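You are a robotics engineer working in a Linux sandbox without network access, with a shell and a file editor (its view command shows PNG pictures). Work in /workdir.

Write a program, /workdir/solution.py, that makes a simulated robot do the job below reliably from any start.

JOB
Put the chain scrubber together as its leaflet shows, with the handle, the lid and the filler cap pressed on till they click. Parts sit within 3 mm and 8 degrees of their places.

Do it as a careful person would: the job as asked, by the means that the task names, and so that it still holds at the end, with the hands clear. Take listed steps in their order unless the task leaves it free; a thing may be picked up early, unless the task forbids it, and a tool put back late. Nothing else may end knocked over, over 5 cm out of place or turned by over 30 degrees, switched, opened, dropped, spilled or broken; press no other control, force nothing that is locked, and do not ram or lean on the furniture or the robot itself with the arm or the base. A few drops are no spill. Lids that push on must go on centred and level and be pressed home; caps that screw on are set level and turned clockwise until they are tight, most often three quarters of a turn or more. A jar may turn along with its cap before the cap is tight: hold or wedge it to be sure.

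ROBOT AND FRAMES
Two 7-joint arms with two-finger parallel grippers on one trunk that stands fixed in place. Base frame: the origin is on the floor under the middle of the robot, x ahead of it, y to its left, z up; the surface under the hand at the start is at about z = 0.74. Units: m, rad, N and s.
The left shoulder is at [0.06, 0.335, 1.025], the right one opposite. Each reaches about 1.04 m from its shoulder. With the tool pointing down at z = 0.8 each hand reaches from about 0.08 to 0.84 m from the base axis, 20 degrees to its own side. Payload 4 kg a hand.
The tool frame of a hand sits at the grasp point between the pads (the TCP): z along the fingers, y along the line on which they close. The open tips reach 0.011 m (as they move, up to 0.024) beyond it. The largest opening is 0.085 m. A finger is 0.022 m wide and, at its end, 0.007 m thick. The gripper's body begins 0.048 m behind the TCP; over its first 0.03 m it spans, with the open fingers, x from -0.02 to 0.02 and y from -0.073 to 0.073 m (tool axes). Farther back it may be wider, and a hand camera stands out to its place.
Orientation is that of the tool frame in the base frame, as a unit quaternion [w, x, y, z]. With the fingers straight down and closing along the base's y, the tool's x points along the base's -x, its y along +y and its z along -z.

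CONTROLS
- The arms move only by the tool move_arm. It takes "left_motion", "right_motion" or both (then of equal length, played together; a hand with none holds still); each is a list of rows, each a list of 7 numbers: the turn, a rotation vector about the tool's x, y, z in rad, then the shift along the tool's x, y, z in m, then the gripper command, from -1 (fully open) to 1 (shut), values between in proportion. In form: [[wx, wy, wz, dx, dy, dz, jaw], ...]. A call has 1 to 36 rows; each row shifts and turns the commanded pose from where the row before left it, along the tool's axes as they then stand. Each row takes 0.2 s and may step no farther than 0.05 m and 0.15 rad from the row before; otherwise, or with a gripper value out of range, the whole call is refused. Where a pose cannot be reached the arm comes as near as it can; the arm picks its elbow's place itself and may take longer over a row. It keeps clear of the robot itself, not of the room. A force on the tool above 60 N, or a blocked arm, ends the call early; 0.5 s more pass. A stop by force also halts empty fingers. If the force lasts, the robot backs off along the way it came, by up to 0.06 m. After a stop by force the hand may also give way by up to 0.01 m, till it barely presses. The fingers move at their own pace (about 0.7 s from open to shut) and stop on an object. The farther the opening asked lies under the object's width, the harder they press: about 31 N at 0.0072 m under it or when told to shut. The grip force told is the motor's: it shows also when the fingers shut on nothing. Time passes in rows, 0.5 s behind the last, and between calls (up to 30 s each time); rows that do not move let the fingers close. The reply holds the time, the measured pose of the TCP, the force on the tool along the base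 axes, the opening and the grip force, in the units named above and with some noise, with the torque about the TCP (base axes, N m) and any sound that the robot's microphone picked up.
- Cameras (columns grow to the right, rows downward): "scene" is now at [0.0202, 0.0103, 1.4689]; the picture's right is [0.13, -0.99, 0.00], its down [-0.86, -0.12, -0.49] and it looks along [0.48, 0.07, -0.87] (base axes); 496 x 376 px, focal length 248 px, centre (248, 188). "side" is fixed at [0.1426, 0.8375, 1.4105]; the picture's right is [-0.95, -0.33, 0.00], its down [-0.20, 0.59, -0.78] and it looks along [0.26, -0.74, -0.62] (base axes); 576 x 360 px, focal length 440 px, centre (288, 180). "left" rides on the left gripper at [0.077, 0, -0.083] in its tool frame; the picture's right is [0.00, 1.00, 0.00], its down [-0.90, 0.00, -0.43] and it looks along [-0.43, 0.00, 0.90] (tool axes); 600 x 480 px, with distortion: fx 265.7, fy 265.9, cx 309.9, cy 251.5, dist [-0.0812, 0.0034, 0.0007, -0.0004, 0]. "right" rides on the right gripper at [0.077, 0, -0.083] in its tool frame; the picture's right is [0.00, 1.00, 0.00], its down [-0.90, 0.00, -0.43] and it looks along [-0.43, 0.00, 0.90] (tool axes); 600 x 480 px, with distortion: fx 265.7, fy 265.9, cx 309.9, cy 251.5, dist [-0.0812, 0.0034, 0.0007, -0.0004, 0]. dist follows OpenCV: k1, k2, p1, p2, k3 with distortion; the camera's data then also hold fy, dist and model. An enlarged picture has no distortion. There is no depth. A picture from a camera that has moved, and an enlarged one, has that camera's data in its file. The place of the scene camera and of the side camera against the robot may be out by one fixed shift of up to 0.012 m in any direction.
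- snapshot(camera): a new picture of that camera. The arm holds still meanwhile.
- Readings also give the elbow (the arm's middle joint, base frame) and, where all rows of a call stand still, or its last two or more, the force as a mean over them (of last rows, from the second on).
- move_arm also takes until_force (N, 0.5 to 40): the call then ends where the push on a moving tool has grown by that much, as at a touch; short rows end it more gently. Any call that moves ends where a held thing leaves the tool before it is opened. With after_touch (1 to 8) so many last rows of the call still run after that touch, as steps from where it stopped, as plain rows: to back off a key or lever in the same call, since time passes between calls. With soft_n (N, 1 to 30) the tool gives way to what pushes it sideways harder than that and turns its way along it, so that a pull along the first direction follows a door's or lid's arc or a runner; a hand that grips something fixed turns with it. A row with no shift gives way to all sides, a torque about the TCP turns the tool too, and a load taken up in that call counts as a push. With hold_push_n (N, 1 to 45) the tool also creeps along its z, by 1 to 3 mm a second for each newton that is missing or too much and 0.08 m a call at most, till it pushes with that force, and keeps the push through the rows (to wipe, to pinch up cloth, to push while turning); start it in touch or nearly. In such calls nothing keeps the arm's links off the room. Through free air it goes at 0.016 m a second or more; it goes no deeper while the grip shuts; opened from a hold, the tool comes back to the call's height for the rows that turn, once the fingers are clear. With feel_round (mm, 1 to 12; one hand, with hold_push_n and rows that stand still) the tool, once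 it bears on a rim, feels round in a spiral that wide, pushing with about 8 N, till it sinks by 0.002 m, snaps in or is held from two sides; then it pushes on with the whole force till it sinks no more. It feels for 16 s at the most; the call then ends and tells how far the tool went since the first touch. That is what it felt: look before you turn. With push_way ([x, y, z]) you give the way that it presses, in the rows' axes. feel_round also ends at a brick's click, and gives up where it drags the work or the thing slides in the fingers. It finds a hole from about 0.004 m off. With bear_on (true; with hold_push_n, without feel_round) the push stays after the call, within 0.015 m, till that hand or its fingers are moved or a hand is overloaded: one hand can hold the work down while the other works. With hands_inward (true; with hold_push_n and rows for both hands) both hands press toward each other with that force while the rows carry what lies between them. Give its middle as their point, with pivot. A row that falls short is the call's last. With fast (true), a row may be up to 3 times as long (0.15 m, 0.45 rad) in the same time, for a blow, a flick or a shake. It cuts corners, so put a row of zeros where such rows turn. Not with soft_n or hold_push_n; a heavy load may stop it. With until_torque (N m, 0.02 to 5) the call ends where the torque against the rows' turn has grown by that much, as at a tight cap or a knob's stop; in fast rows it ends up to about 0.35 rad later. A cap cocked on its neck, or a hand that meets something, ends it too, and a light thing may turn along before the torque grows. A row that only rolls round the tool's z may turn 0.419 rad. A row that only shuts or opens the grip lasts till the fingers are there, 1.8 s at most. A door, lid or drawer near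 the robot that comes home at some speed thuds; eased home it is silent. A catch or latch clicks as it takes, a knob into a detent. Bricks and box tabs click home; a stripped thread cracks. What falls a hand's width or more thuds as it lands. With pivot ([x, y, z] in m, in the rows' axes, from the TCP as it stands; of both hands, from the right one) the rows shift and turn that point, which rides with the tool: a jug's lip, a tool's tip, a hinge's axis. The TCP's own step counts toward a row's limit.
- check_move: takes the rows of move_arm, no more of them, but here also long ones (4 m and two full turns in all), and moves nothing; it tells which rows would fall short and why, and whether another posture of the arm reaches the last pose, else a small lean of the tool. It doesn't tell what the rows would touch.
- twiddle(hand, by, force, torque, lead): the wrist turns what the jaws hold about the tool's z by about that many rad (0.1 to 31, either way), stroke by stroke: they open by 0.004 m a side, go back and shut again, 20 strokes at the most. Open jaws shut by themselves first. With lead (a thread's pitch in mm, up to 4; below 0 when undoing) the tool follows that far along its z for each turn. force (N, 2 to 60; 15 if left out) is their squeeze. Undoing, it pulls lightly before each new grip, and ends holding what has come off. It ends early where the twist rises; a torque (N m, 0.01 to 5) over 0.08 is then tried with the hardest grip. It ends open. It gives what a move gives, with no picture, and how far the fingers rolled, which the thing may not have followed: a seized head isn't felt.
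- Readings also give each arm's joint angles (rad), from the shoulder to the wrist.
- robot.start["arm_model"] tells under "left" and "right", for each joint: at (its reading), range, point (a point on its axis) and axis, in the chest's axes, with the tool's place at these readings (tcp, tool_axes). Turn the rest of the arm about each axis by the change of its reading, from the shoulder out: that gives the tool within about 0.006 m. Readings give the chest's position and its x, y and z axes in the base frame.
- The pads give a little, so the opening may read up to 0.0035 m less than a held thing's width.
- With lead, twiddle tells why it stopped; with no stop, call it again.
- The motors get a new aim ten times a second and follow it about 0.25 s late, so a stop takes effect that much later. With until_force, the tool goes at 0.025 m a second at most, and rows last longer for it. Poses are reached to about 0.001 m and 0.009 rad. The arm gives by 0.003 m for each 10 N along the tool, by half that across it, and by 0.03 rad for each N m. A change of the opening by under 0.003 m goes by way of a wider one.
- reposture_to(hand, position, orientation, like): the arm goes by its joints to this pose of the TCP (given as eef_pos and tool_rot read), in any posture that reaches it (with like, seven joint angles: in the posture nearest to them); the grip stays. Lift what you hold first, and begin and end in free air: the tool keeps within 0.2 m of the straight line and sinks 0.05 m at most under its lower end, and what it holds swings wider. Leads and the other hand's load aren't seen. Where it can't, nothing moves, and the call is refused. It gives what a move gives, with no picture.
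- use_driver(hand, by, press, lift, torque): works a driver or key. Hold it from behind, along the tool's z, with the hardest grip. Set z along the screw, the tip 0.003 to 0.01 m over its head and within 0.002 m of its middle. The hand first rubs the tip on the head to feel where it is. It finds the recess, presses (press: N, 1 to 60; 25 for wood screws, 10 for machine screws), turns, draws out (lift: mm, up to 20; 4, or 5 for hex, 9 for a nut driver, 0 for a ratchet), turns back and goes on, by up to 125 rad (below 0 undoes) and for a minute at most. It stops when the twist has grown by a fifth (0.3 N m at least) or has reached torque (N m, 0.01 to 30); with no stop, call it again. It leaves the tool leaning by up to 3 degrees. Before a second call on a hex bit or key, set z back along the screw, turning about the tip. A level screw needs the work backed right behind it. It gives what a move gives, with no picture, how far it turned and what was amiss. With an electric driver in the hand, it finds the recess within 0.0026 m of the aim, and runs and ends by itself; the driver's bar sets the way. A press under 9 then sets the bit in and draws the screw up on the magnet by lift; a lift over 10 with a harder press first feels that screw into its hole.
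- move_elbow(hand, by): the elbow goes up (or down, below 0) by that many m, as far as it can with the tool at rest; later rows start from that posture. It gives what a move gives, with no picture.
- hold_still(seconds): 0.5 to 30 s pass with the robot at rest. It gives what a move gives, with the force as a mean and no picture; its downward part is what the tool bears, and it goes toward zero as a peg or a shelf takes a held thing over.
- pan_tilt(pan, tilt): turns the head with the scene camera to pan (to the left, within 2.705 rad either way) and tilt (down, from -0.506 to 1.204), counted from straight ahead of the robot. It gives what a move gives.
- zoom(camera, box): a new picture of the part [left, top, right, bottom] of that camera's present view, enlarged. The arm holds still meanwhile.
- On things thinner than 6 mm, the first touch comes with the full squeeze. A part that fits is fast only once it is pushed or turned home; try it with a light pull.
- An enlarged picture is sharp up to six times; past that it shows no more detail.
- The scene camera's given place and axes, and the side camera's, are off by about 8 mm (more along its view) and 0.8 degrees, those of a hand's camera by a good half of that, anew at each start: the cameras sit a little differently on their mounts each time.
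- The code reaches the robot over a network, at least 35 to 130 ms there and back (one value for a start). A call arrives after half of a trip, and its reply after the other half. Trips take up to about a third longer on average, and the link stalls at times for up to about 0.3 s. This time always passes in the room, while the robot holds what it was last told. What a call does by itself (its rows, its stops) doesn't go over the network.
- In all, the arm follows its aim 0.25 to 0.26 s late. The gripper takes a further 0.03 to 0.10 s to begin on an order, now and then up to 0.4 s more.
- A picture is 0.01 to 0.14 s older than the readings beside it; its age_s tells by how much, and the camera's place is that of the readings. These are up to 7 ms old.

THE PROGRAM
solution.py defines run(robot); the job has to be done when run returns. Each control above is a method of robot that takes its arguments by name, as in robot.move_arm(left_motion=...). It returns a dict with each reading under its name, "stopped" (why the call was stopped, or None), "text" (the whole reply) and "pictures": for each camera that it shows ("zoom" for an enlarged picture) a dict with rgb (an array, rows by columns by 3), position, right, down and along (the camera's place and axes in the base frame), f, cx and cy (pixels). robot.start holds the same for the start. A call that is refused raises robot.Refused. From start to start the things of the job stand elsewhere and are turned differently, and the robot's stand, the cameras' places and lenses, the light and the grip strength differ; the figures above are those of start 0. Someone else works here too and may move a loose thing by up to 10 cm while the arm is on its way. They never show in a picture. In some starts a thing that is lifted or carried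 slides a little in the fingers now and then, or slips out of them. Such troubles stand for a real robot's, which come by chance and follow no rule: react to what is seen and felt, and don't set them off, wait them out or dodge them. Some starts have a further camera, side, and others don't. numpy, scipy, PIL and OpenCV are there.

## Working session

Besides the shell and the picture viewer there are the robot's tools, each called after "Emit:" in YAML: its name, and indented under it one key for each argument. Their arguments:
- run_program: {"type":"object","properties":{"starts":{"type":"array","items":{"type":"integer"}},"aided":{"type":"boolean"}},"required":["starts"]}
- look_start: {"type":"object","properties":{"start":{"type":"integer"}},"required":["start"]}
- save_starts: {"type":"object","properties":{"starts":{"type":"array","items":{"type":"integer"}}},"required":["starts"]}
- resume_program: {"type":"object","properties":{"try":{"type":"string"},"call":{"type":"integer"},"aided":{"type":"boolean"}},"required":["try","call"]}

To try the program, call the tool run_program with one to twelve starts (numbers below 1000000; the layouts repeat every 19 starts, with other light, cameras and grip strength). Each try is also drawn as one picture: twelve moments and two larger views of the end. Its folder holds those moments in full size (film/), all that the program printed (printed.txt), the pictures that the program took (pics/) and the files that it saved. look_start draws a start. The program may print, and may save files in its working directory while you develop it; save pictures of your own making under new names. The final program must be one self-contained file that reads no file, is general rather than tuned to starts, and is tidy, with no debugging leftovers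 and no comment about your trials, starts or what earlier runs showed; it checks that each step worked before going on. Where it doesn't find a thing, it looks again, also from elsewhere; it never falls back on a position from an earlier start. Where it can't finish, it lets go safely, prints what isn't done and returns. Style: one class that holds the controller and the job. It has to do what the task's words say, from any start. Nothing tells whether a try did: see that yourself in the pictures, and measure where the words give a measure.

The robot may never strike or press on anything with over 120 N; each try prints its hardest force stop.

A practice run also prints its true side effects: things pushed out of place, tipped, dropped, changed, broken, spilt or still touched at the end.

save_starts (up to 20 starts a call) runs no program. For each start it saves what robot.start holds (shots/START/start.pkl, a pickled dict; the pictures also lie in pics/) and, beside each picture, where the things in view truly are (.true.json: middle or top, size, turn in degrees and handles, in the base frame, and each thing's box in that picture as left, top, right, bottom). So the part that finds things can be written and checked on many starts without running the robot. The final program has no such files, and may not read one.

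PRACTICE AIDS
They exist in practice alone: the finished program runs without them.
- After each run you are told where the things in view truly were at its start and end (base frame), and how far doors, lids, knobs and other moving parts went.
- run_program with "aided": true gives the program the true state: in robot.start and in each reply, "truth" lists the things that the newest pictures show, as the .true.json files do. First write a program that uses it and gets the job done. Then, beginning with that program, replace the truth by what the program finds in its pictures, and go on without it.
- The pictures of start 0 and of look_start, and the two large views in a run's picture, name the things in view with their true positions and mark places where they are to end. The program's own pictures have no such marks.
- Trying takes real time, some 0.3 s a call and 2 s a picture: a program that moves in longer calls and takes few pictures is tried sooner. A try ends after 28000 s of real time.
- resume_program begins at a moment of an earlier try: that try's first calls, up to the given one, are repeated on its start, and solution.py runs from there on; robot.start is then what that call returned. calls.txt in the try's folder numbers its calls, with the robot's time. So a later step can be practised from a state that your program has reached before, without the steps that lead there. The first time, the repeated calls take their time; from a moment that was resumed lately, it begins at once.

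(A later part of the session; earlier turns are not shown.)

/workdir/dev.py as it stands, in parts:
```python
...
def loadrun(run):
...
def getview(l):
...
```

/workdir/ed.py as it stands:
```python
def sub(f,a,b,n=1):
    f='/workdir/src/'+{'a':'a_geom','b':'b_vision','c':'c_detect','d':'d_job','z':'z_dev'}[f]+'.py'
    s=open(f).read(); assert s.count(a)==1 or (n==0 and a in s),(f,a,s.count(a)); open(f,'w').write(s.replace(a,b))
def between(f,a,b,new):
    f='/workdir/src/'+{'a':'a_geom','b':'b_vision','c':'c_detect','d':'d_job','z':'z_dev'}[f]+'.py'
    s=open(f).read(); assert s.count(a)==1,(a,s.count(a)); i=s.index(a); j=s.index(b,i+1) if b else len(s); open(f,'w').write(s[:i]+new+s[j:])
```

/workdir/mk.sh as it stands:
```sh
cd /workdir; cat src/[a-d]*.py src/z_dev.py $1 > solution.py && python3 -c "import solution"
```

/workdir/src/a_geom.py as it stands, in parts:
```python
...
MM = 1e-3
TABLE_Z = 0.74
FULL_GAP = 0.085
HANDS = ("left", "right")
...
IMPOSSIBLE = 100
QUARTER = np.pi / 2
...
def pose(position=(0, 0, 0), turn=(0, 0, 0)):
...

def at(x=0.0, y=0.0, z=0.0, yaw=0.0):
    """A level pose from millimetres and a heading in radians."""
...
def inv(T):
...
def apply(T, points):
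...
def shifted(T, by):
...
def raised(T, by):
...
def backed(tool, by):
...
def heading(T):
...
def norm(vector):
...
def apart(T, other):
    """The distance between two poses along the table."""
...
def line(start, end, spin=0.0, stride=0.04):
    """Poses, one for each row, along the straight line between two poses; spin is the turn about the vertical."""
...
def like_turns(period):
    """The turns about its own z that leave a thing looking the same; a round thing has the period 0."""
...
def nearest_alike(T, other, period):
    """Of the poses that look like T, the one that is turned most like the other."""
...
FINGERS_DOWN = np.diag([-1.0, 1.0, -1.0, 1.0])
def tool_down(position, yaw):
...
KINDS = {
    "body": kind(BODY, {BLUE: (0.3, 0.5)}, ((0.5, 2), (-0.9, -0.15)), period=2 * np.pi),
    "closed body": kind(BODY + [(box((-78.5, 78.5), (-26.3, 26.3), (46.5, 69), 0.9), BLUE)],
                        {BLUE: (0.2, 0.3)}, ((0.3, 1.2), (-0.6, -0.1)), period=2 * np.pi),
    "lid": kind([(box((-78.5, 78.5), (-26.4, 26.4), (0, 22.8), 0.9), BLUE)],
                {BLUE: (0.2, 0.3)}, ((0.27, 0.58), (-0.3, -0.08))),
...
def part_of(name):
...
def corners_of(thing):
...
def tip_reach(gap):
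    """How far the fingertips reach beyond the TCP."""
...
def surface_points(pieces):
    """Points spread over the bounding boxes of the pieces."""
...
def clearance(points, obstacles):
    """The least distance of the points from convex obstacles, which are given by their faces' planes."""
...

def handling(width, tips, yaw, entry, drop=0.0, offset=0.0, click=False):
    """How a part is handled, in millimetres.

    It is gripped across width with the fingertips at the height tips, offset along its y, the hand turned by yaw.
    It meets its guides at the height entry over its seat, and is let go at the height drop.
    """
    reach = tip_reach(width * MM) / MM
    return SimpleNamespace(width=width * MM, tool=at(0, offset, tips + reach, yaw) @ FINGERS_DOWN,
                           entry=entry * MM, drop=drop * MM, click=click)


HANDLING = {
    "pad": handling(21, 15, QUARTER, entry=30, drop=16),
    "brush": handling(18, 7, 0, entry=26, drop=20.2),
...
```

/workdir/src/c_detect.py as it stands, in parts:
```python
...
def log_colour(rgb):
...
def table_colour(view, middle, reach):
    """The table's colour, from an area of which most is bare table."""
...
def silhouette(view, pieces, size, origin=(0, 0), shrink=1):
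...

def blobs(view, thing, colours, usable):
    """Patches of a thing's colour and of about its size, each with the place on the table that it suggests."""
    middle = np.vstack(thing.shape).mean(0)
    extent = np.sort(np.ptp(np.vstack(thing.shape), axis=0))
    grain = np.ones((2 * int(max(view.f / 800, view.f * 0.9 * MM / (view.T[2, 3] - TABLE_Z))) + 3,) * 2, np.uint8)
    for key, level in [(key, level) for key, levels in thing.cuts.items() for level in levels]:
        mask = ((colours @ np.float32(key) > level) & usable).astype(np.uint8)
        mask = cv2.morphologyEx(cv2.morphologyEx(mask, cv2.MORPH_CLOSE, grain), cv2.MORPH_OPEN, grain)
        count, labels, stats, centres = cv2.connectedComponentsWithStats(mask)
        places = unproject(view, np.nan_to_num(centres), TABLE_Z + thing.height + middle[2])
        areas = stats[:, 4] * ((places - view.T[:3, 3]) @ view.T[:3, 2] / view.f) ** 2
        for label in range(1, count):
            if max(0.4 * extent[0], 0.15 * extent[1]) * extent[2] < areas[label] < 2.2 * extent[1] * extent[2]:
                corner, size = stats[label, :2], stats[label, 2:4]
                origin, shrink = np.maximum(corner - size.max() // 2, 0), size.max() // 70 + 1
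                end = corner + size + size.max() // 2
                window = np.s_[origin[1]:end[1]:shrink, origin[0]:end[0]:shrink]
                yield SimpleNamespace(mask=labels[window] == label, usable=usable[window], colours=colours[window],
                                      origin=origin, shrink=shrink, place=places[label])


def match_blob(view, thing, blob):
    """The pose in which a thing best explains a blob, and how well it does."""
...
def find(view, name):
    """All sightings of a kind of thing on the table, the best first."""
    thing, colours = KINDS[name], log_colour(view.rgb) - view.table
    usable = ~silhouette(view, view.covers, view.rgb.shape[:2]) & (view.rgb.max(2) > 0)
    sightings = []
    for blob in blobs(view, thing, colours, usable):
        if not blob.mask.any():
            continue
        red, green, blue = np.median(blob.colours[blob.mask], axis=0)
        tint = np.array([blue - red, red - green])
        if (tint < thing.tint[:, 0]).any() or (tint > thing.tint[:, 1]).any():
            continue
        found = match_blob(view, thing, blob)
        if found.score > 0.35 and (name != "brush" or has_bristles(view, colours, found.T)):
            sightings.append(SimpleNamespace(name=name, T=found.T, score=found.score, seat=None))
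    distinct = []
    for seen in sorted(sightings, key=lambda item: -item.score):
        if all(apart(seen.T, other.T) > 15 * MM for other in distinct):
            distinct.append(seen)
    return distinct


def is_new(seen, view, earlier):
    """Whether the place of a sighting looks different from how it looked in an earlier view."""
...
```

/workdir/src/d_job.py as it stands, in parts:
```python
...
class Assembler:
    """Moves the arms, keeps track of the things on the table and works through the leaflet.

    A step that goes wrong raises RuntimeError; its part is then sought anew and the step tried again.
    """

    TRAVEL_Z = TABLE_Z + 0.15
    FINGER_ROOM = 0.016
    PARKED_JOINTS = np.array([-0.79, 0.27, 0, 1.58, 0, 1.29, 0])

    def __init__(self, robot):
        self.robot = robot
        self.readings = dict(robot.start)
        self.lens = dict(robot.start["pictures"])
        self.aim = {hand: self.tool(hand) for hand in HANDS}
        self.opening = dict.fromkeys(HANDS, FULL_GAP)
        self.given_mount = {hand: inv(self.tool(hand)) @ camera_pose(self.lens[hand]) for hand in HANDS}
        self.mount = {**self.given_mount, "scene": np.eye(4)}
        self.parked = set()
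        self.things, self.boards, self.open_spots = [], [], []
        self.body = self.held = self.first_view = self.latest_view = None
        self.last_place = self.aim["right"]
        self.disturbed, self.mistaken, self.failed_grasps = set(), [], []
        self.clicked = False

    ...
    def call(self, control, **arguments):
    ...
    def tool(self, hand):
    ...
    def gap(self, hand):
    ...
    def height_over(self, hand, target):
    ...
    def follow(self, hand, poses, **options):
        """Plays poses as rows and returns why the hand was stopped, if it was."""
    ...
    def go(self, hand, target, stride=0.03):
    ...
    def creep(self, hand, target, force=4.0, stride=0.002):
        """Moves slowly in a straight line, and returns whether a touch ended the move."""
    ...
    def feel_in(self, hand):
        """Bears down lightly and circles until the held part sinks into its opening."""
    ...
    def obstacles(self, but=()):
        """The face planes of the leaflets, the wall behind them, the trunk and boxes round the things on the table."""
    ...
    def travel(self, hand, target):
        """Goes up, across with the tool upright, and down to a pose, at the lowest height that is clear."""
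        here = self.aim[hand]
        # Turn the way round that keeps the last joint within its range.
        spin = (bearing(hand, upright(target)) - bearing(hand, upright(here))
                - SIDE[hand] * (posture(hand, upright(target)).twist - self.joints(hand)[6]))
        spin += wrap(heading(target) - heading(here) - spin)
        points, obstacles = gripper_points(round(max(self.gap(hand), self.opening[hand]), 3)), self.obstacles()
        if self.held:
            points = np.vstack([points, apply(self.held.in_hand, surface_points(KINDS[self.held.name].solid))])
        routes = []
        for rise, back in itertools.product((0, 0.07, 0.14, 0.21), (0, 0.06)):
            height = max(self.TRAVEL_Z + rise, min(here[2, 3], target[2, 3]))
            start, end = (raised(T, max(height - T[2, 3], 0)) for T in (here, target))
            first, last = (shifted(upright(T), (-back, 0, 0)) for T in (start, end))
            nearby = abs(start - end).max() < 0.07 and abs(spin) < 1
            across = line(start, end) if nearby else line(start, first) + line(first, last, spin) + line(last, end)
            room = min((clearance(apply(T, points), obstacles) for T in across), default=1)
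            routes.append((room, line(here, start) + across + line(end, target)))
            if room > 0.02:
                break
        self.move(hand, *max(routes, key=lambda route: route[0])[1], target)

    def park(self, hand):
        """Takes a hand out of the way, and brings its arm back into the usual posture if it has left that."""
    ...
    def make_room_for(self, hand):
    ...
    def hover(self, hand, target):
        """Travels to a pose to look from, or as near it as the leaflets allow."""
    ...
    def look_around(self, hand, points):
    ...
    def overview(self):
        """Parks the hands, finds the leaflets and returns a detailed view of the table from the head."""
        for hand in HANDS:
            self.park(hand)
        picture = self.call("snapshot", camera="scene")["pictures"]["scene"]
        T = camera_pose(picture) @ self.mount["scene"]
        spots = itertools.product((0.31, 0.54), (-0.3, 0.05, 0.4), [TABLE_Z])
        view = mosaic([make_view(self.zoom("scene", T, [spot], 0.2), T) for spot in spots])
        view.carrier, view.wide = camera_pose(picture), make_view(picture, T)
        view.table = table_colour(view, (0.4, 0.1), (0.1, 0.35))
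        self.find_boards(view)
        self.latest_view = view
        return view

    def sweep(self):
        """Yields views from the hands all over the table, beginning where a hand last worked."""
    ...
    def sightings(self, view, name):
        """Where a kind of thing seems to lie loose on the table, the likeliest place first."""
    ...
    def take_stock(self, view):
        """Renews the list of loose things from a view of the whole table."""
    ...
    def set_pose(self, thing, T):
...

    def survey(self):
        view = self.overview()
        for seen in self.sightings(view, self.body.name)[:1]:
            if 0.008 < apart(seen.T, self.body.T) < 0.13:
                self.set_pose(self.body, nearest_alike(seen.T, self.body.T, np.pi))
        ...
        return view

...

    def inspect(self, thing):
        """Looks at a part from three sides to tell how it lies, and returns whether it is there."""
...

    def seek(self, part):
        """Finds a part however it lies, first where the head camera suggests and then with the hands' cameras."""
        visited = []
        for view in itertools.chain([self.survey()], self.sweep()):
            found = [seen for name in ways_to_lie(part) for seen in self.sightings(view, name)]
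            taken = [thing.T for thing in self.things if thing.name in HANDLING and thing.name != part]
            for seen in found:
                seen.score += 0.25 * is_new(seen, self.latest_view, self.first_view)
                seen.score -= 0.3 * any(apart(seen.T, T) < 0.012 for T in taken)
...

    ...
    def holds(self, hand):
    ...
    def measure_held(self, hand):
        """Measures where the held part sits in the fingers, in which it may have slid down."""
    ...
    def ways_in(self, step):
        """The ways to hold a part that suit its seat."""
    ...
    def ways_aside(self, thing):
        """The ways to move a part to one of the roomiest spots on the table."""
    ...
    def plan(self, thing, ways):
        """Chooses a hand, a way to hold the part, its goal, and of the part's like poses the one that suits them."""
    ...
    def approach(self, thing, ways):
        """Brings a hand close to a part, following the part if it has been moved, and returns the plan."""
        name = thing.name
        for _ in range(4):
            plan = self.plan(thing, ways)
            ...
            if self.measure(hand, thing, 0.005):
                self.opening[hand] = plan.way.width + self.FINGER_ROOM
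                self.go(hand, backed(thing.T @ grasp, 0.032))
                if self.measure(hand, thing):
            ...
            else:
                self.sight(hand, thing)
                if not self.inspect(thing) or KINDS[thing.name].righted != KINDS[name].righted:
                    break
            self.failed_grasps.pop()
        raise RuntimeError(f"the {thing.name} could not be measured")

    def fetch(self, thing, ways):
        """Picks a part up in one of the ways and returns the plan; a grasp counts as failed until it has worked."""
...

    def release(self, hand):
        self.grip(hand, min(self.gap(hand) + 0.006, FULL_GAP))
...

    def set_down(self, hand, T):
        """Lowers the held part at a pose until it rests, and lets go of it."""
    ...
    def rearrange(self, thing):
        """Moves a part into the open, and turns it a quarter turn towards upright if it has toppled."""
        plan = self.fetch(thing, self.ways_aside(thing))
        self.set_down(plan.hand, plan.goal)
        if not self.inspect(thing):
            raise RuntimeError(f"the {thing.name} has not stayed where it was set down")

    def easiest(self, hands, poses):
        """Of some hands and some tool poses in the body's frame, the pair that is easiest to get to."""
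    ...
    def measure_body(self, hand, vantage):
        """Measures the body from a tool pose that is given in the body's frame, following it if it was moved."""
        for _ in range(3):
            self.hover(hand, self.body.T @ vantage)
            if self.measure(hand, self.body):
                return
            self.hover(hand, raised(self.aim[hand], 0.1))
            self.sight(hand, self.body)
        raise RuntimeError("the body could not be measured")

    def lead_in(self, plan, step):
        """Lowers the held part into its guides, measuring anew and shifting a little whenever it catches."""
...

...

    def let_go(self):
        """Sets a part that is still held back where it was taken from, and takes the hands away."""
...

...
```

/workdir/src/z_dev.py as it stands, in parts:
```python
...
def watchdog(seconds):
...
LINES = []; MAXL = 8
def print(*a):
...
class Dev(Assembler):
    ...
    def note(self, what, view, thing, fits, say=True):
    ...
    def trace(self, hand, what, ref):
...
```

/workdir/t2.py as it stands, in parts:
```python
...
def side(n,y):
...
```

```bash
cd /workdir; python3 - <<'EOF'
import re,glob,collections,numpy as np
S=collections.defaultdict(list)
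for f in sorted(glob.glob('runs/025_*/trace.txt')):
    part=None
    for l in open(f):
        w=l.split()
        if w[1]=='held': part=w[2]
        if w[1] in('lowered','felt'):
            d=[float(x) for x in re.findall(r'd \[([^\]]*)\]',l)[0].split()]
            if w[1]=='felt' or w[2]=='True': S[part].append(f[14:17]+(' felt' if w[1]=='felt' else '')+f':{d[2]:.1f}')
        if w[1]=='pressed' and w[2] in('handle','lid','cap'):
            d=[float(x) for x in re.findall(r'd \[([^\]]*)\]',l)[0].split()]
            S['P'+w[2]].append(f'{f[14:17]}{w[3][0]}:{d[2]:.1f}')
for k,v in S.items(): print(k,*v)
EOF
grep -h "^truly" runs/025_start120/printed.txt | wc; cat runs/025_start120/printed.txt | head -5 | cut -c1-300; tail -32 runs/025_start120/trace.txt | cut -c1-150
```

```text
magnet 103:12.6 103 felt:6.9 115:11.4 115 felt:5.8 120:11.9 120 felt:7.3 121:12.3 121 felt:12.0 121:11.9 121 felt:5.8 123:12.4 123 felt:6.0 127:12.3 127 felt:6.8 128:12.1 128 felt:6.0
handle 103:-1.0 115:18.8 115 felt:-2.6 120:21.1 120 felt:-0.7 121:-0.3 123:-0.5 127:-0.5 128:-0.7 129:10.5 129 felt:2.1
Phandle 103T:-0.3 115T:-0.2 118T:-0.3 120T:-0.3 121T:-0.4 123T:-0.3 125T:-0.4 127T:-0.3 128T:-0.1 129F:-4.1
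lid 103:0.5 115:1.1 118:0.9 120:3.3 121:0.8 123:1.0 125:1.2 127:1.3 128:1.2
Plid 103T:-0.8 115T:-0.8 118T:-0.8 120T:0.4 121T:-0.8 123T:-0.8 125T:0.4 127T:-0.7 128T:0.3
Pcap 103T:-0.9 115T:-0.8 118T:-0.8 120T:0.5 121T:-0.7 123T:-0.7 125T:0.5 127T:-0.5 128T:0.3
pad 114:30.0 114 felt:15.4 123:29.8 123 felt:14.4 130:29.9 130 felt:13.6
brush 115:23.4 115 felt:19.2 118:23.0 118 felt:19.6 123:26.0 123 felt:17.9
wheel 118:23.9 118 felt:7.4 123:23.5 123 felt:6.9
      0       0       0

270   pressed handle True d [ 0.5 -1.  -0.3] F [0.9, 0.8, -0.8] gap 0.0 q3,6,7 [-0.747, 1.018, 1.553] (2.06) t 459.7
271 plan lid 0.3 right 0.00 [ 0.417 -0.14 ] -> lid
273 measure lid q1.00 d[-1.1  1.7  0. ] 
275 measure lid q0.00 d[ 0.4 -0.1  0. ] 
275 plan lid 0.3 right 0.00 [ 0.416 -0.138] -> lid
277 measure lid q0.00 d[ 0.  -0.4  0. ] 
278 sight lid q0.93 d[68.3  3.   0. ] 
284 inspect lid q1.00 d[ 0.1 -0.2 -0.3] 
284   next []
284 plan lid 8.6 right 0.00 [ 0.484 -0.135] -> lid
286 measure lid q1.00 d[0.1 0.1 0. ] 
288 measure lid q1.00 d[-0.4  0.1  0. ] 
293   gripped d [ 0.4 -0.2 -0. ] F [0.7, -0.5, 1.0] gap 0.0528 q3,6,7 [0.01, 0.613, -0.56] (-0.58) t 501.9
295 held lid q0.99 d[0.1 0.3 0. ] 
297 measure body q0.98 d[0.5 0.3 0. ] 
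298 held lid q0.91 d[ 0. -0. -0.] 
302   lowered True d [-0.1 -0.2  3.3] F [0.1, 0.1, -0.5] gap 0.0528 q3,6,7 [-0.403, 0.956, 0.284] (0.55) t 516.9
307 measure closed body q0.70 d[-0.5 -0.3  0. ] 
311 HEARD snap
311   pressed lid True d [-0.4 -0.   0.4] F [0.1, -0.5, 0.0] gap 0.0 q3,6,7 [-0.408, 0.99, 0.293] (0.55) t 529.7
312 plan cap 0.0 right 0.00 [0.309 0.   ] -> cap
314 measure cap q0.98 d[0.9 1.2 0. ] 
316 measure cap q0.97 d[-0.3  0.   0. ] 
321   gripped d [0.1 0.9 0. ] F [0.8, 0.0, 0.2] gap 0.0179 q3,6,7 [-0.337, 0.543, 0.241] (0.63) t 545.9
323 held cap q1.00 d[-0.3  0.   0.2] 
325 measure closed body q0.63 d[0.2 0.1 0. ] 
326 held cap q1.00 d[-0.1 -0.   0. ] 
330   lowered False d [0.8 0.3 3.4] F [-0.6, 0.1, -0.5] gap 0.0179 q3,6,7 [-0.405, 1.0, 0.305] (0.56) t 557.6
334 measure closed body q0.85 d[0.7 0.2 0. ] 
339 HEARD snap
339   pressed cap True d [0.3 1.7 0.5] F [0.9, -0.4, 0.3] gap 0.0002 q3,6,7 [-0.405, 1.009, 0.304] (0.55) t 570.2
343 The chain scrubber is assembled.
```

```bash
cd /workdir; cat > x6.py <<'EOF'


def run(robot):
    watchdog(900)
    st = dict(robot.start); st['pictures'] = {}
    for c in ('scene', 'left', 'right'):
        r = robot.snapshot(camera=c); st['pictures'].update(r['pictures'])
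        if c == 'scene': truth = r['truth']
    st.update({k: v for k, v in robot.hold_still(seconds=0.5).items() if k != 'pictures'})
    robot.start.update(st); d = Dev(robot)
    def lid():
        t = [t for t in d.call('snapshot', camera='scene')['truth'] if t['name'] == 'scrubber lid']
        return t[0] if t else None
    t = lid(); builtins.print(t)
    B = pose((*t['centre'][:2], TABLE_Z), (0, 0, np.radians(t['yaw']))); hand = 'left'
    d.opening[hand] = 0
    for x, y, f in ((62, 0, 0), (-62, 0, 0), (25, 18, 0), (25, -18, 0), (62, 0, 30), (-62, 0, 30), (25, 0, 40), (62, 0, 0), (-62, 0, 0)):
        p = apply(B, np.array([x, y, 69.5 + 24.3]) * MM); T = tool_down(p, np.pi)
        d.travel(hand, raised(T, 0.03)); d.creep(hand, raised(T, 0.004), 3, 0.004) or d.creep(hand, raised(T, -0.006), 3)
        h = d.height_over(hand, T); d.clicked = False
        if f: d.creep(hand, raised(d.aim[hand], -0.025), f)
        builtins.print(x, y, f, round(h / MM, 1), round(d.height_over(hand, T) / MM, 1), d.clicked)
        d.go(hand, raised(T, 0.03))
    d.park(hand); builtins.print(lid())
EOF
sh mk.sh x6.py
```

```text
(no output)
```

Emit:
resume_program:
  try: "025_start120"
  call: 343
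  aided: true

```text
start 120: the program ran to its end; ended at 658 s after 46 calls; force stops 0; side effects: none; picture: runs/026_start120/film.png
truly, at the start (base frame, m): scrubber body middle [0.36, 0.131, 0.766], turned -92.0 degrees; brush wheel middle [0.37, 0.371, 0.765], turned -83.0 degrees; brush wheel middle [0.379, 0.304, 0.765], turned -83.0 degrees; guide roller middle [0.386, 0.246, 0.765], turned -83.0 degrees; side brush middle [0.443, 0.436, 0.75], turned 132.0 degrees; side brush middle [0.352, -0.015, 0.75], turned 118.0 degrees; wiper pad middle [0.295, 0.334, 0.754], turned -115.0 degrees; swarf magnet middle [0.303, 0.417, 0.751], turned -87.0 degrees; scrubber handle middle [0.258, -0.127, 0.76], turned 125.0 degrees; scrubber lid middle [0.416, -0.138, 0.751], turned -6.0 degrees; filler cap middle [0.31, 0.001, 0.748], turned 85.0 degrees; scrap tray middle [0.333, 0.615, 0.754], turned -90.0 degrees; new gear middle [0.383, 0.705, 0.746], turned -90.0 degrees; leaflet middle [0.544, 0.15, 0.873], turned -90.0 degrees; leaflet middle [0.544, 0.82, 0.873], turned -90.0 degrees; brush stand middle [0.378, 0.312, 0.754], turned -83.0 degrees
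truly, at the end (base frame, m): scrubber body middle [0.366, 0.133, 0.766], turned -91.0 degrees; brush wheel middle [0.363, 0.098, 0.771], turned -91.0 degrees; brush wheel middle [0.364, 0.136, 0.771], turned -91.0 degrees; guide roller middle [0.363, 0.071, 0.778], turned 89.0 degrees; side brush middle [0.374, 0.167, 0.776], turned 107.0 degrees; side brush middle [0.354, 0.168, 0.776], turned 140.0 degrees; wiper pad middle [0.365, 0.192, 0.776], turned -91.0 degrees; swarf magnet middle [0.397, 0.132, 0.755], turned -91.0 degrees; scrubber handle middle [0.287, 0.134, 0.773], turned -91.0 degrees; scrubber lid middle [0.364, 0.133, 0.799], turned 89.0 degrees; filler cap middle [0.364, 0.133, 0.813], turned 83.0 degrees; scrap tray middle [0.333, 0.615, 0.754], turned -90.0 degrees; new gear middle [0.383, 0.705, 0.746], turned -90.0 degrees; leaflet middle [0.544, 0.82, 0.873], turned -90.0 degrees; brush stand middle [0.378, 0.312, 0.754], turned -83.0 degrees
{'name': 'scrubber lid', 'centre': [0.363, 0.133, 0.799], 'size': [0.157, 0.053, 0.023], 'yaw': 89.0, 'tilt': 0, 'foot_top_z': [0.787, 0.81]}
62 0 0 0.3 0.3 False
-62 0 0 0.2 0.2 False
25 18 0 0.2 0.2 False
25 -18 0 0.2 0.2 False
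62 0 30 0.3 0.2 False
-62 0 30 0.2 0.2 False
25 0 40 0.4 0.4 False
62 0 0 0.4 0.4 False
-62 0 0 0.5 0.5 False
{'name': 'scrubber lid', 'centre': [0.364, 0.133, 0.799], 'size': [0.157, 0.053, 0.023], 'yaw': 89.0, 'tilt': 0, 'foot_top_z': [0.787, 0.81]}
```

```bash
cd /workdir; cp -r src src_025; python3 - <<'EOF'
exec(open('ed.py').read())
# pad funnel
between('a','def handling(','HANDLING = {','''def handling(width, tips, yaw, entry, drop=0.0, offset=0.0, sidle=0.0, click=False):
    """How a part is handled, in millimetres.

    It is gripped across width with the fingertips at the height tips, offset along its y, the hand turned by yaw.
    It meets its guides at the height entry over its seat, and is let go at the height drop. A part that is guided
    on one side only enters clear of that wall by sidle and is then brought up against it.
    """
    reach = tip_reach(width * MM) / MM
    return SimpleNamespace(width=width * MM, tool=at(0, offset, tips + reach, yaw) @ FINGERS_DOWN,
                           entry=entry * MM, drop=drop * MM, sidle=sidle * MM, click=click)


''')
sub('a','handling(21, 15, QUARTER, entry=30, drop=16)','handling(21, 15, QUARTER, entry=24, drop=16, sidle=1.5)')
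# hollow body
sub('c','''        count, labels, stats, centres = cv2.connectedComponentsWithStats(mask)
''','''        if thing is KINDS["body"]:
            fill_holes(mask, extent[1] * extent[2] * (view.f / (view.T[2, 3] - TABLE_Z)) ** 2)
        count, labels, stats, centres = cv2.connectedComponentsWithStats(mask)
''')
sub('c','''def blobs(''','''def fill_holes(mask, largest):
    for contour in cv2.findContours(mask, cv2.RETR_LIST, cv2.CHAIN_APPROX_SIMPLE)[0]:
        if cv2.contourArea(contour) < largest:
            cv2.fillPoly(mask, [contour], 1)


def blobs(''')
# finger room, carrying height
sub('d','''    TRAVEL_Z = TABLE_Z + 0.15
    FINGER_ROOM = 0.016
''','''    TRAVEL_Z, CARRY_Z = TABLE_Z + 0.15, TABLE_Z + 0.09
    FINGER_ROOM = 0.009
    SEATED_WITHIN = 0.0022
''')
sub('d','''        for rise, back in itertools.product((0, 0.07, 0.14, 0.21), (0, 0.06)):
            height = max(self.TRAVEL_Z + rise, min(here[2, 3], target[2, 3]))
''','''        for rise, back in itertools.product((0, 0.03, 0.07, 0.14, 0.21), (0, 0.06)):
            height = max((self.CARRY_Z if self.held else self.TRAVEL_Z) + rise, min(here[2, 3], target[2, 3]))
''')
sub('d','''                self.opening[hand] = plan.way.width + self.FINGER_ROOM
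''','''                self.opening[hand] = plan.way.width + 2 * self.FINGER_ROOM
''')
between('d','    def fetch(','    def release(','''    def take_hold(self, hand, target, width):
        """Brings the fingers down round something of the given width and shuts them on it."""
        self.opening[hand] = width + self.FINGER_ROOM
        self.go(hand, backed(target, 0.026))
        if self.creep(hand, backed(target, 0.004), 5, 0.004) or self.creep(hand, target, 5):
            raise RuntimeError("the fingers met something on their way down")
        self.grip(hand, width + 0.003)
        self.grip(hand, width - 0.008)
        self.trace(hand, "gripped", target)
        if abs(self.gap(hand) - width) > 0.003:
            raise RuntimeError("the fingers have not shut on the part")

    def fetch(self, thing, ways):
        """Picks a part up in one of the ways, and keeps the plan; a grasp counts as failed until it has worked."""
        thing.plan = self.approach(thing, list(ways))
        hand, way = thing.plan.hand, thing.plan.way
        self.take_hold(hand, thing.T @ way.grasp, way.width)
        self.failed_grasps.pop()
        miss = inv(self.tool(hand)) @ thing.T @ way.grasp
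        thing.in_hand = shifted(inv(way.grasp) @ way.frame, miss[:3, 3] * (1, 0, 1))
        thing.name, thing.origin = way.outcome, thing.T @ way.frame
        self.lift(thing, 0.06)

    def lift(self, thing, height):
        hand = thing.plan.hand
        self.held, thing.seat = thing, None
        self.go(hand, raised(self.aim[hand], height), stride=0.015)
        self.measure_held(hand)

''')
sub('d','''        plan = self.fetch(thing, self.ways_aside(thing))
        self.set_down(plan.hand, plan.goal)
''','''        self.fetch(thing, self.ways_aside(thing))
        self.set_down(thing.plan.hand, thing.plan.goal)
''')
between('d','    def lead_in(','    def let_go(','''    def roomier_place(self, step):
        """A place to slide the body to if the step's part, which juts out, has no room here; otherwise None."""
        assembly = [thing for thing in self.things if thing is self.body or thing.seat is not None]
        beside = self.obstacles(but=assembly)
        beyond = self.obstacles(but=assembly + [thing for thing in self.things if part_of(thing.name) == step.name])
        here, shell = self.body.T, surface_points(KINDS["body"].solid)
        part = apply(step.seat, surface_points(KINDS[step.name].solid))
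        if clearance(apply(here, part), beyond) > 0.01:
            return None
        known_table = np.vstack([*self.open_spots, apply(here, shell)])
        low, high = known_table.min(0) - 0.01, known_table.max(0) + 0.01

        def merit(T):
            way = [apply(other, shell) for other in (here, *line(here, T, stride=0.02))]
            rooms = [clearance(points, beside) for points in way]
            possible = min(rooms) >= min(rooms[0], 0.012) and (way[-1] > low).all() and (way[-1] < high).all()
            room = min(clearance(apply(T, part), beyond), 0.025) + 0.2 * min(rooms[-1], 0.04)
            return possible, room - 0.001 * len(way)

        shifts = itertools.product(np.arange(-0.08, 0.09, 0.02), np.arange(-0.08, 0.09, 0.02), [0])
        return max((shifted(here @ at(yaw=yaw), by) for by in shifts for yaw in (0, -0.4, 0.4, -0.8, 0.8)), key=merit)

    def clear_site(self, step):
        """Slides the body along the table until the step's part has room."""
        grips = [at(x, 0, 56, roll) @ FINGERS_DOWN for x in (-40, 40) for roll in like_turns(np.pi)]
        for _ in range(3):
            place = self.roomier_place(step)
            if place is None:
                return
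            hand, grip = self.easiest(HANDS, grips)
            self.measure_body(hand, raised(grip, 0.095))
            self.take_hold(hand, self.body.T @ grip, 0.046)
            self.follow(hand, line(self.aim[hand], raised(place @ grip, 0.001), stride=0.008))
            self.release(hand)
            self.set_pose(self.body, place)
            self.measure_body(hand, raised(grip, 0.095))

    def pick_up(self, step):
        """Finds the step's part, rights it or moves it into the open if need be, and picks it up."""
        thing = next((thing for thing in self.things if thing.name == step.name and thing.seat is None), None)
        # The handle's ends can be told apart only from the side.
        if not thing or step.name in self.disturbed or (step.name == "handle" and not self.inspect(thing)):
            thing = self.seek(step.name)
        for moves in range(5):
            if not KINDS[thing.name].righted and (moves or self.plan(thing, self.ways_in(step)).cost < IMPOSSIBLE):
                return self.fetch(thing, self.ways_in(step))
            self.rearrange(thing)
        raise RuntimeError(f"the {step.name} does not stay upright")

    def pull_out(self, thing, step):
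        """Takes a part that has lodged above its seat out again, with the grasp that put it there."""
        hand, way = thing.plan.hand, thing.plan.way
        grip = raised(step.seat @ way.grasp, max(thing.excess, step.how.drop))
        self.measure_body(hand, raised(grip, 0.07))
        self.take_hold(hand, self.body.T @ grip, way.width)
        thing.in_hand = inv(way.grasp)
        self.lift(thing, 0.03)

    def lead_in(self, thing, step):
        """Lowers the held part into its guides, measuring anew and shifting a little whenever it catches."""
        hand, how = thing.plan.hand, step.how
        over_seat = raised(step.seat @ inv(thing.in_hand), max(0.09 - step.seat[2, 3], 0.035))
        # The lid would hide the body, so that is measured from the side.
        vantages = [raised(over_seat, 0.025) @ pose((0, aside, 0)) for aside in (-0.09, 0.09)]
        vantage = over_seat if thing.name != "lid" else self.easiest([hand], vantages)[1]
        for nudge in ((0, 0), (0, 0), (0.8, 0), (-0.8, 0), (0, 0.8), (0, -0.8)):
            self.measure_body(hand, vantage)
            self.measure_held(hand)
            target = self.body.T @ at(*nudge) @ step.seat @ inv(thing.in_hand)
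            slide = (target - self.body.T @ step.seat @ thing.plan.way.grasp)[2, 3]
            lowest, sidle = (how.drop or -0.003) - slide, how.sidle * self.body.T[:3, 0]
            mouth, end = shifted(raised(target, how.entry), sidle), shifted(raised(target, lowest), -sidle)
            self.go(hand, raised(mouth, 0.02))
            touched = any(self.creep(hand, T) for T in (raised(mouth, 0.01), raised(mouth, 0.003), end))
            self.trace(hand, f"lowered {touched}", target)
            caught = max(lowest + 0.0015, 0.004)
            if touched and self.holds(hand) and self.height_over(hand, target) > caught:
                self.feel_in(hand)
                self.trace(hand, "felt", target)
            if not (touched and self.holds(hand) and self.height_over(hand, target) > caught):
                if self.height_over(hand, end) < -0.002:
                    self.go(hand, raised(self.aim[hand], -self.height_over(hand, end)), stride=0.004)
                return
            self.go(hand, raised(mouth, 0.02), stride=0.008)
        raise RuntimeError(f"the {thing.name} does not go in")

    def put_in(self, thing, step):
        """Puts the held part in its seat and lets go of it."""
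        hand = thing.plan.hand
        self.clicked = False
        try:
            self.lead_in(thing, step)
        except RuntimeError:
            # A part that slips out right over its seat may have fallen into it.
            if self.holds(hand) or apart(self.tool(hand) @ thing.in_hand, self.body.T @ step.seat) > 0.006:
                raise
        if self.holds(hand) and not step.how.drop and not self.clicked:
            self.creep(hand, raised(self.aim[hand], -0.015), 20)
        thing.seat, thing.T, thing.excess = step.seat, self.body.T @ step.seat, 0
        self.release(hand)

    def press_home(self, thing, step):
        """Presses on a part with shut fingers until it stands at its height and, if it has a catch, has clicked."""
        hand, press = self.easiest(HANDS, [step.press @ at(yaw=roll) for roll in like_turns(np.pi)])
        for force, along in ((25, 0), (38, 0), (30, 55), (30, -55), (38, 0)) if step.how.click else ((8, 0), (8, 0)):
            self.measure_body(hand, raised(press, self.TRAVEL_Z - TABLE_Z - press[2, 3]))
            target = self.body.T @ at(along if step.name == "lid" else 0) @ press
            self.grip(hand, 0)
            self.go(hand, raised(target, step.how.entry + 0.018))
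            touched = self.creep(hand, raised(target, 0.004), 3, 0.004) or self.creep(hand, raised(target, -0.006), 3)
            if touched and (thing.excess > self.SEATED_WITHIN or (step.how.click and not self.clicked)):
                self.creep(hand, raised(self.aim[hand], -0.025), force)
            self.trace(hand, f"pressed {step.name} {self.clicked}", target)
            thing.excess = self.height_over(hand, target)
            self.go(hand, raised(self.aim[hand], 0.03), stride=0.015)
            if not touched:
                self.things = [other for other in self.things if other is not thing]
                raise RuntimeError(f"the {step.name} is not in its seat")
            if abs(thing.excess) < self.SEATED_WITHIN and (self.clicked or not step.how.click):
                return
        raise RuntimeError(f"the {step.name} does not go home")

    def install(self, step):
        """Does a step of the leaflet, or what an earlier attempt has left of it."""
        thing = next((thing for thing in self.things if thing.seat is step.seat), None)
        if not thing:
            if step.name == "handle":
                self.clear_site(step)
            self.pick_up(step)
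        elif thing.excess > self.SEATED_WITHIN:
            self.pull_out(thing, step)
        if self.held:
            thing = self.held
            self.put_in(thing, step)
        self.press_home(thing, step)

''')
sub('d','''        """Measures the body from a tool pose that is given in the body's frame, following it if it was moved."""
''','''        """Measures the body from a tool pose that is given in the body's frame, following it if it was moved."""
        self.make_room_for(hand)
        self.name_body()
        if not self.held:
            self.opening[hand] = FULL_GAP
''')
sub('d','''    def survey(self):
        view = self.overview()
''','''    def name_body(self):
        closed = any(thing.name == "lid" and thing.seat is not None for thing in self.things)
        self.body.name = "closed body" if closed else "body"

    def survey(self):
        view = self.overview()
        self.name_body()
''')
EOF
sh mk.sh; cat dev.py | head -40; cat > t15.py <<'EOF'
exec(open('/workdir/dev.py').read())
import glob,time
for d in sorted(glob.glob('/workdir/runs/02[345]_start*')):
    try: L=loadrun(d)
    except Exception: continue
    out=[]
    for k,l in L.items():
        if 'sight_body' in k and (int(k[:3])>60) or ('stock' in k and int(k[:3])>100):
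            v=getview(l); v.covers=getattr(l,'hidden',[]) or []
            v.table=table_colour(v,l.body[:2,3],(0.12,0.12))
            s=[x for x in find(v,'body') if apart(x.T,l.body)<0.1]
            keep=fill_holes; globals()['fill_holes']=lambda *a:None
            s0=[x for x in find(v,'body') if apart(x.T,l.body)<0.1]; globals()['fill_holes']=keep
            out.append(f"{k[:6]} {s0[0].score if s0 else 0:.2f}>{s[0].score if s else 0:.2f}")
    if out: print(d[-12:],*out[:8])
EOF
python3 t15.py
```

```text
import glob, pickle, json, sys
from PIL import Image
for _f in sorted(glob.glob('/workdir/src/[a-c]*.py')): exec(compile(open(_f).read(),_f,'exec'))
np.set_printoptions(suppress=True,linewidth=200)
def loadlog(run):
    L={}
    for l in pickle.load(open(run+'/log.pkl','rb')):
        l['cam']['rgb']=np.array(Image.open(f"{run}/{l['name']}.png").convert('RGB')); L[l['name']]=l
    return L
def draw(view,shape,T,hidden=(),im=None,col=(0,255,0)):
    if im is None: im=np.clip(view.rgb,0,255).astype(np.uint8).copy()
    P,N,_=outline(SimpleNamespace(**{**vars(view),"covers":hidden}),shape,T)
    for u in project(view,apply(T,P)): cv2.circle(im,(int(round(u[0]*8)),int(round(u[1]*8))),5,col,-1,cv2.LINE_AA,3)
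    return im
def tile(ims,n,out,sc=1):
    ims=[cv2.resize(i,None,fx=sc,fy=sc,interpolation=cv2.INTER_AREA) for i in ims]
    h=max(i.shape[0] for i in ims);w=max(i.shape[1] for i in ims); W=np.zeros((h*((len(ims)+n-1)//n),w*n,3),np.uint8)
    for k,i in enumerate(ims): W[k//n*h:k//n*h+i.shape[0],k%n*w:k%n*w+i.shape[1]]=i
    Image.fromarray(W).save(out)

NAMES={'scrubber body':'body','scrubber lid':'lid','scrap tray':'tray','brush stand':'stand','wiper pad':'pad','brush wheel':'wheel','guide roller':'roller','scrubber handle':'handle','swarf magnet':'magnet','filler cap':'cap','side brush':'brush','leaflet':'leaflet'}
def report(name,S,truth):
    ts=[t for t in truth if NAMES.get(t['name'])==name]; o=[]
    for s in S:
        if not ts: o.append(f'?{s.score:.2f}'); continue
        t=min(ts,key=lambda t:norm(s.T[:2,3]-t['centre'][:2])); d=(s.T[:2,3]-t['centre'][:2])*1e3; per=np.degrees(KINDS[name].period)
        dy=(np.degrees(heading(s.T))-t['yaw']+per/2)%per-per/2 if per else 0
        o.append(f"{'FALSE' if norm(d)>30 else ''}[{s.score:.2f} {d[0]:.0f},{d[1]:.0f},{dy:.0f}d]")
    return name+' '+' '.join(o)+(' MISSING' if len(S)<len(ts) else '')

def loadrun(run):
    L={}
    for l in pickle.load(open(run+'/log.pkl','rb')):
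        l=SimpleNamespace(**l); l.run=run; L[l.name]=l
    return L
def getview(l):
    v=SimpleNamespace(**l.view); v.rgb=cv2.GaussianBlur(np.asarray(Image.open(f"{l.run}/{l.name}.png").convert('RGB'),np.float32),(0,0),1.0); return v
def bright(v,g=0.6): return (255*(np.clip(v.rgb,0,255)/255)**g).astype(np.uint8)

def fulltruth(start):
/023_start17 164_st 0.93>0.95 289_st 0.84>0.95 348_st 0.77>0.95 409_st 0.74>0.95 514_st 0.74>0.95 588_st 0.74>0.95 623_st 0.74>0.95 656_st 0.74>0.95
s/023_start4 158_st 0.84>0.87 176_st 0.84>0.87 196_st 0.84>0.87 225_st 0.84>0.87 334_st 0.78>0.87 393_st 0.71>0.87 452_st 0.68>0.87 555_st 0.68>0.83
s/024_start1 247_si 0.51>0.00
025_start115 230_st 0.55>0.00
025_start127 200_st 0.68>0.81 291_st 0.64>0.80 315_st 0.64>0.80
025_start129 286_si 0.00>0.00 293_si 0.54>0.00 310_st 0.61>0.92
```

```bash
cd /workdir; cat > t16.py <<'EOF'
exec(open('/workdir/dev.py').read())
ims=[]
for d,n in (('024_start1','247_si'),('025_start115','230_st'),('025_start129','286'),('025_start129','293'),('025_start129','032')):
    L=loadrun('/workdir/runs/'+d); l=[l for k,l in L.items() if k.startswith(n)][0]
    v=getview(l); v.covers=getattr(l,'hidden',[]) or []
    colours=log_colour(v.rgb)-v.table; usable=~silhouette(v,v.covers,v.rgb.shape[:2])
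    for b in blobs(v,KINDS['body'],colours,usable):
        if norm(b.place[:2]-l.body[:2,3])>0.05: continue
        r,g,bl=np.median(b.colours[b.mask],axis=0); f=match_blob(v,KINDS['body'],b)
        c=b.colours[b.mask]; c=c[c[:,2]-c[:,0]>0.3]; r2,g2,b2=np.median(c,axis=0)
        print(d,n,round(bl-r,2),round(r-g,2),'|',round(b2-r2,2),round(r2-g2,2),round(f.score,2))
EOF
python3 t16.py
```

```text
024_start1 247_si 0.28 -0.05 | 0.56 -0.22 0.71
024_start1 247_si 0.24 -0.02 | 0.55 -0.2 0.32
025_start115 230_st 0.4 -0.14 | 0.72 -0.32 0.9
025_start129 286 0.47 -0.17 | 0.47 -0.17 0.0
025_start129 293 0.43 -0.19 | 0.57 -0.24 0.79
025_start129 032 0.58 -0.24 | 0.59 -0.25 0.67
025_start129 032 0.59 -0.24 | 0.59 -0.25 0.64
```

```bash
cd /workdir; python3 - <<'EOF'
exec(open('ed.py').read())
sub('c','''        mask = ((colours @ np.float32(key) > level) & usable).astype(np.uint8)
        mask = cv2.morphologyEx(cv2.morphologyEx(mask, cv2.MORPH_CLOSE, grain), cv2.MORPH_OPEN, grain)
        if thing is KINDS["body"]:
''','''        keyed = ((colours @ np.float32(key) > level) & usable).astype(np.uint8)
        keyed = cv2.morphologyEx(keyed, cv2.MORPH_CLOSE, grain)
        mask = cv2.morphologyEx(keyed, cv2.MORPH_OPEN, grain)
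        if thing is KINDS["body"]:
''')
sub('c','''                yield SimpleNamespace(mask=labels[window] == label, usable=usable[window], colours=colours[window],
                                      origin=origin, shrink=shrink, place=places[label])
''','''                patch = labels[window] == label
                yield SimpleNamespace(mask=patch, colours=colours[window][patch & (keyed[window] > 0)],
                                      usable=usable[window], origin=origin, shrink=shrink, place=places[label])
''')
sub('c','''        if not blob.mask.any():
            continue
        red, green, blue = np.median(blob.colours[blob.mask], axis=0)
''','''        if not len(blob.colours):
            continue
        red, green, blue = np.median(blob.colours, axis=0)
''')
between('d','    def survey(','    def inspect(','''    def follow_body(self):
        """Notes where the body is if it has been moved, and returns the view of the table that shows it."""
        view = self.overview()
        self.name_body()
        for seen in self.sightings(view, self.body.name)[:1]:
            if 0.008 < apart(seen.T, self.body.T) < 0.13:
                self.set_pose(self.body, nearest_alike(seen.T, self.body.T, np.pi))
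        return view

    def sight(self, hand, thing):
        """Finds a thing again within a hand's breadth of its last known place, and returns whether it is there."""
        view = self.look_around(hand, corners_of(thing))
        seen = [seen for seen in self.sightings(view, thing.name) if apart(seen.T, thing.T) < 0.13]
        self.note("sight", view, thing, seen)
        if not seen:
            self.mistaken.append((part_of(thing.name), thing.T))
            return False
        best = max(seen, key=lambda item: item.score - 4 * apart(item.T, thing.T))
        self.set_pose(thing, nearest_alike(best.T, thing.T, min(KINDS[thing.name].period, np.pi)))
        return True

''')
sub('d','''        visited = []
        for view in itertools.chain([self.survey()], self.sweep()):
''','''        whole, visited = self.follow_body(), []
        self.take_stock(whole)
        for view in itertools.chain([whole], self.sweep()):
''')
sub('d','is_new(seen, self.latest_view, self.first_view)','is_new(seen, whole, self.first_view)')
sub('d','''        self.latest_view = view
''','')
sub('d','self.first_view = self.latest_view = None','self.first_view = None')
sub('d','''            else:
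                self.sight(hand, thing)
                if not self.inspect(thing) or KINDS[thing.name].righted != KINDS[name].righted:
                    break
''','''            elif not (self.sight(hand, thing) and self.inspect(thing) and KINDS[thing.name].righted == righted):
                break
''')
sub('d','''        name = thing.name
        for _ in range(4):''','''        righted = KINDS[thing.name].righted
        for _ in range(4):''')
sub('d','''            self.hover(hand, raised(self.aim[hand], 0.1))
            self.sight(hand, self.body)
''','''            self.hover(hand, raised(self.aim[hand], 0.1))
            if not self.sight(hand, self.body):
                self.follow_body()
''')
EOF
sh mk.sh; python3 t15.py; head -30 t5.py
```

```text
/023_start17 164_st 0.93>0.95 289_st 0.84>0.95 348_st 0.77>0.95 409_st 0.74>0.95 514_st 0.74>0.95 588_st 0.74>0.95 623_st 0.74>0.95 656_st 0.74>0.95
s/023_start4 158_st 0.84>0.87 176_st 0.84>0.87 196_st 0.84>0.87 225_st 0.84>0.87 334_st 0.78>0.87 393_st 0.71>0.87 452_st 0.68>0.87 555_st 0.68>0.83
s/024_start1 247_si 0.51>0.71
025_start115 230_st 0.55>0.90
025_start127 200_st 0.68>0.81 291_st 0.64>0.80 315_st 0.64>0.80
025_start129 286_si 0.00>0.00 293_si 0.54>0.79 310_st 0.61>0.92
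from dev import *
import time
data={}; sc={}
for s,w,m,truth in surveys():
    B=find_leaflets(w); tab=table_colour(m,AREA); hid=[apply(b,LEAFLET) for b in B]
    S=find(m,'body',tab,hid); tb=true_pose([t for t in truth if t['name']=='scrubber body'][0])
    T=S[0].T if abs(wrap(heading(S[0].T)-heading(tb)))<1 else S[0].T@at(yaw=np.pi)
    f=fit(m,KINDS['body'],T,(0.02,0.02,0.02,0.02,0.02,0.05),0.005); m.carrier=m.T
    mt,_=solve_mount([(m,f)],np.eye(4),tb,0); m.T=w.T=m.T@mt; B=find_leaflets(w); data[s]=(m.T,B); hid=[apply(b,LEAFLET) for b in B]
    u=min([t for t in truth if t['name']=='leaflet'],key=lambda t:t['centre'][1]); T=pose((*u['centre'][:2],0.74),(0,0,np.radians(u['yaw']+90)))@at(-96.5)@pose(turn=(0,0.5,0))
    k=kind([(box((0,3),(-210,210),(3,300)),(-0.5,0,1.5))],RED,0,0); f=fit(w,k,T,(0.01,0.01,0.01,0,0.05,0.02),0.01)
    t=time.time(); print(s,(f.step*1e3).round(),'; '.join(report(n,find(m,n,tab,hid),truth) for n in KINDS if n not in('body','tray')),round(time.time()-t,1))
pickle.dump(data,open('boards.pkl','wb'))
```

```bash
cd /workdir; python3 - <<'EOF'
exec(open('ed.py').read())
sub('d','''        for seen in self.sightings(view, self.body.name)[:1]:
            if 0.008 < apart(seen.T, self.body.T) < 0.13:
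                self.set_pose(self.body, nearest_alike(seen.T, self.body.T, np.pi))
        return view
''','''        near = [seen.T for seen in self.sightings(view, self.body.name) if apart(seen.T, self.body.T) < 0.13]
        if near and apart(near[0], self.body.T) > 0.004:
            self.set_pose(self.body, nearest_alike(near[0], self.body.T, np.pi))
        return view
''')
EOF
cat > x7.py <<'EOF'


class Lodge(Dev):
    done = set()
    def roomier_place(self, step):
        p = super().roomier_place(step)
        if p is None and 'fake' not in self.done:
            self.things.append(SimpleNamespace(name='tray', seat=None, score=1, T=self.body.T @ at(np.random.uniform(-30, 30), -150))); p = super().roomier_place(step)
        self.done.add('fake')
        print('rearr body', None if p is None else (((p - self.body.T)[:2, 3] / MM).round(), round(heading(inv(self.body.T) @ p), 2))); return p
    def put_in(self, thing, step):
        if step.name in ('pad', 'lid', 'cap') and step.name not in self.done:
            how = SimpleNamespace(**{**vars(step.how), 'sidle': 0, 'drop': step.how.drop or 0.005})
            s = SimpleNamespace(**{**vars(step), 'how': how, 'seat': step.seat @ at(3 * (step.name == 'pad'))})
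            super().put_in(thing, s); thing.seat = step.seat; self.done.add(step.name)
            if step.name != 'pad': thing.excess = 0.004; raise RuntimeError('fake')
        else: super().put_in(thing, step)
def run(robot):
    watchdog(1800); d = Lodge(robot)
    try: d.run()
    except Exception: builtins.print(traceback.format_exc()[-900:])
    pickle.dump(d.log, open('log.pkl', 'wb'))
    builtins.print('\n'.join([l[:100] for l in LINES if any(w in l for w in ('Trouble', 'Giving', 'ot done', 'rearr'))][:12]))
EOF
sh mk.sh x7.py
```

```text
(no output)
```

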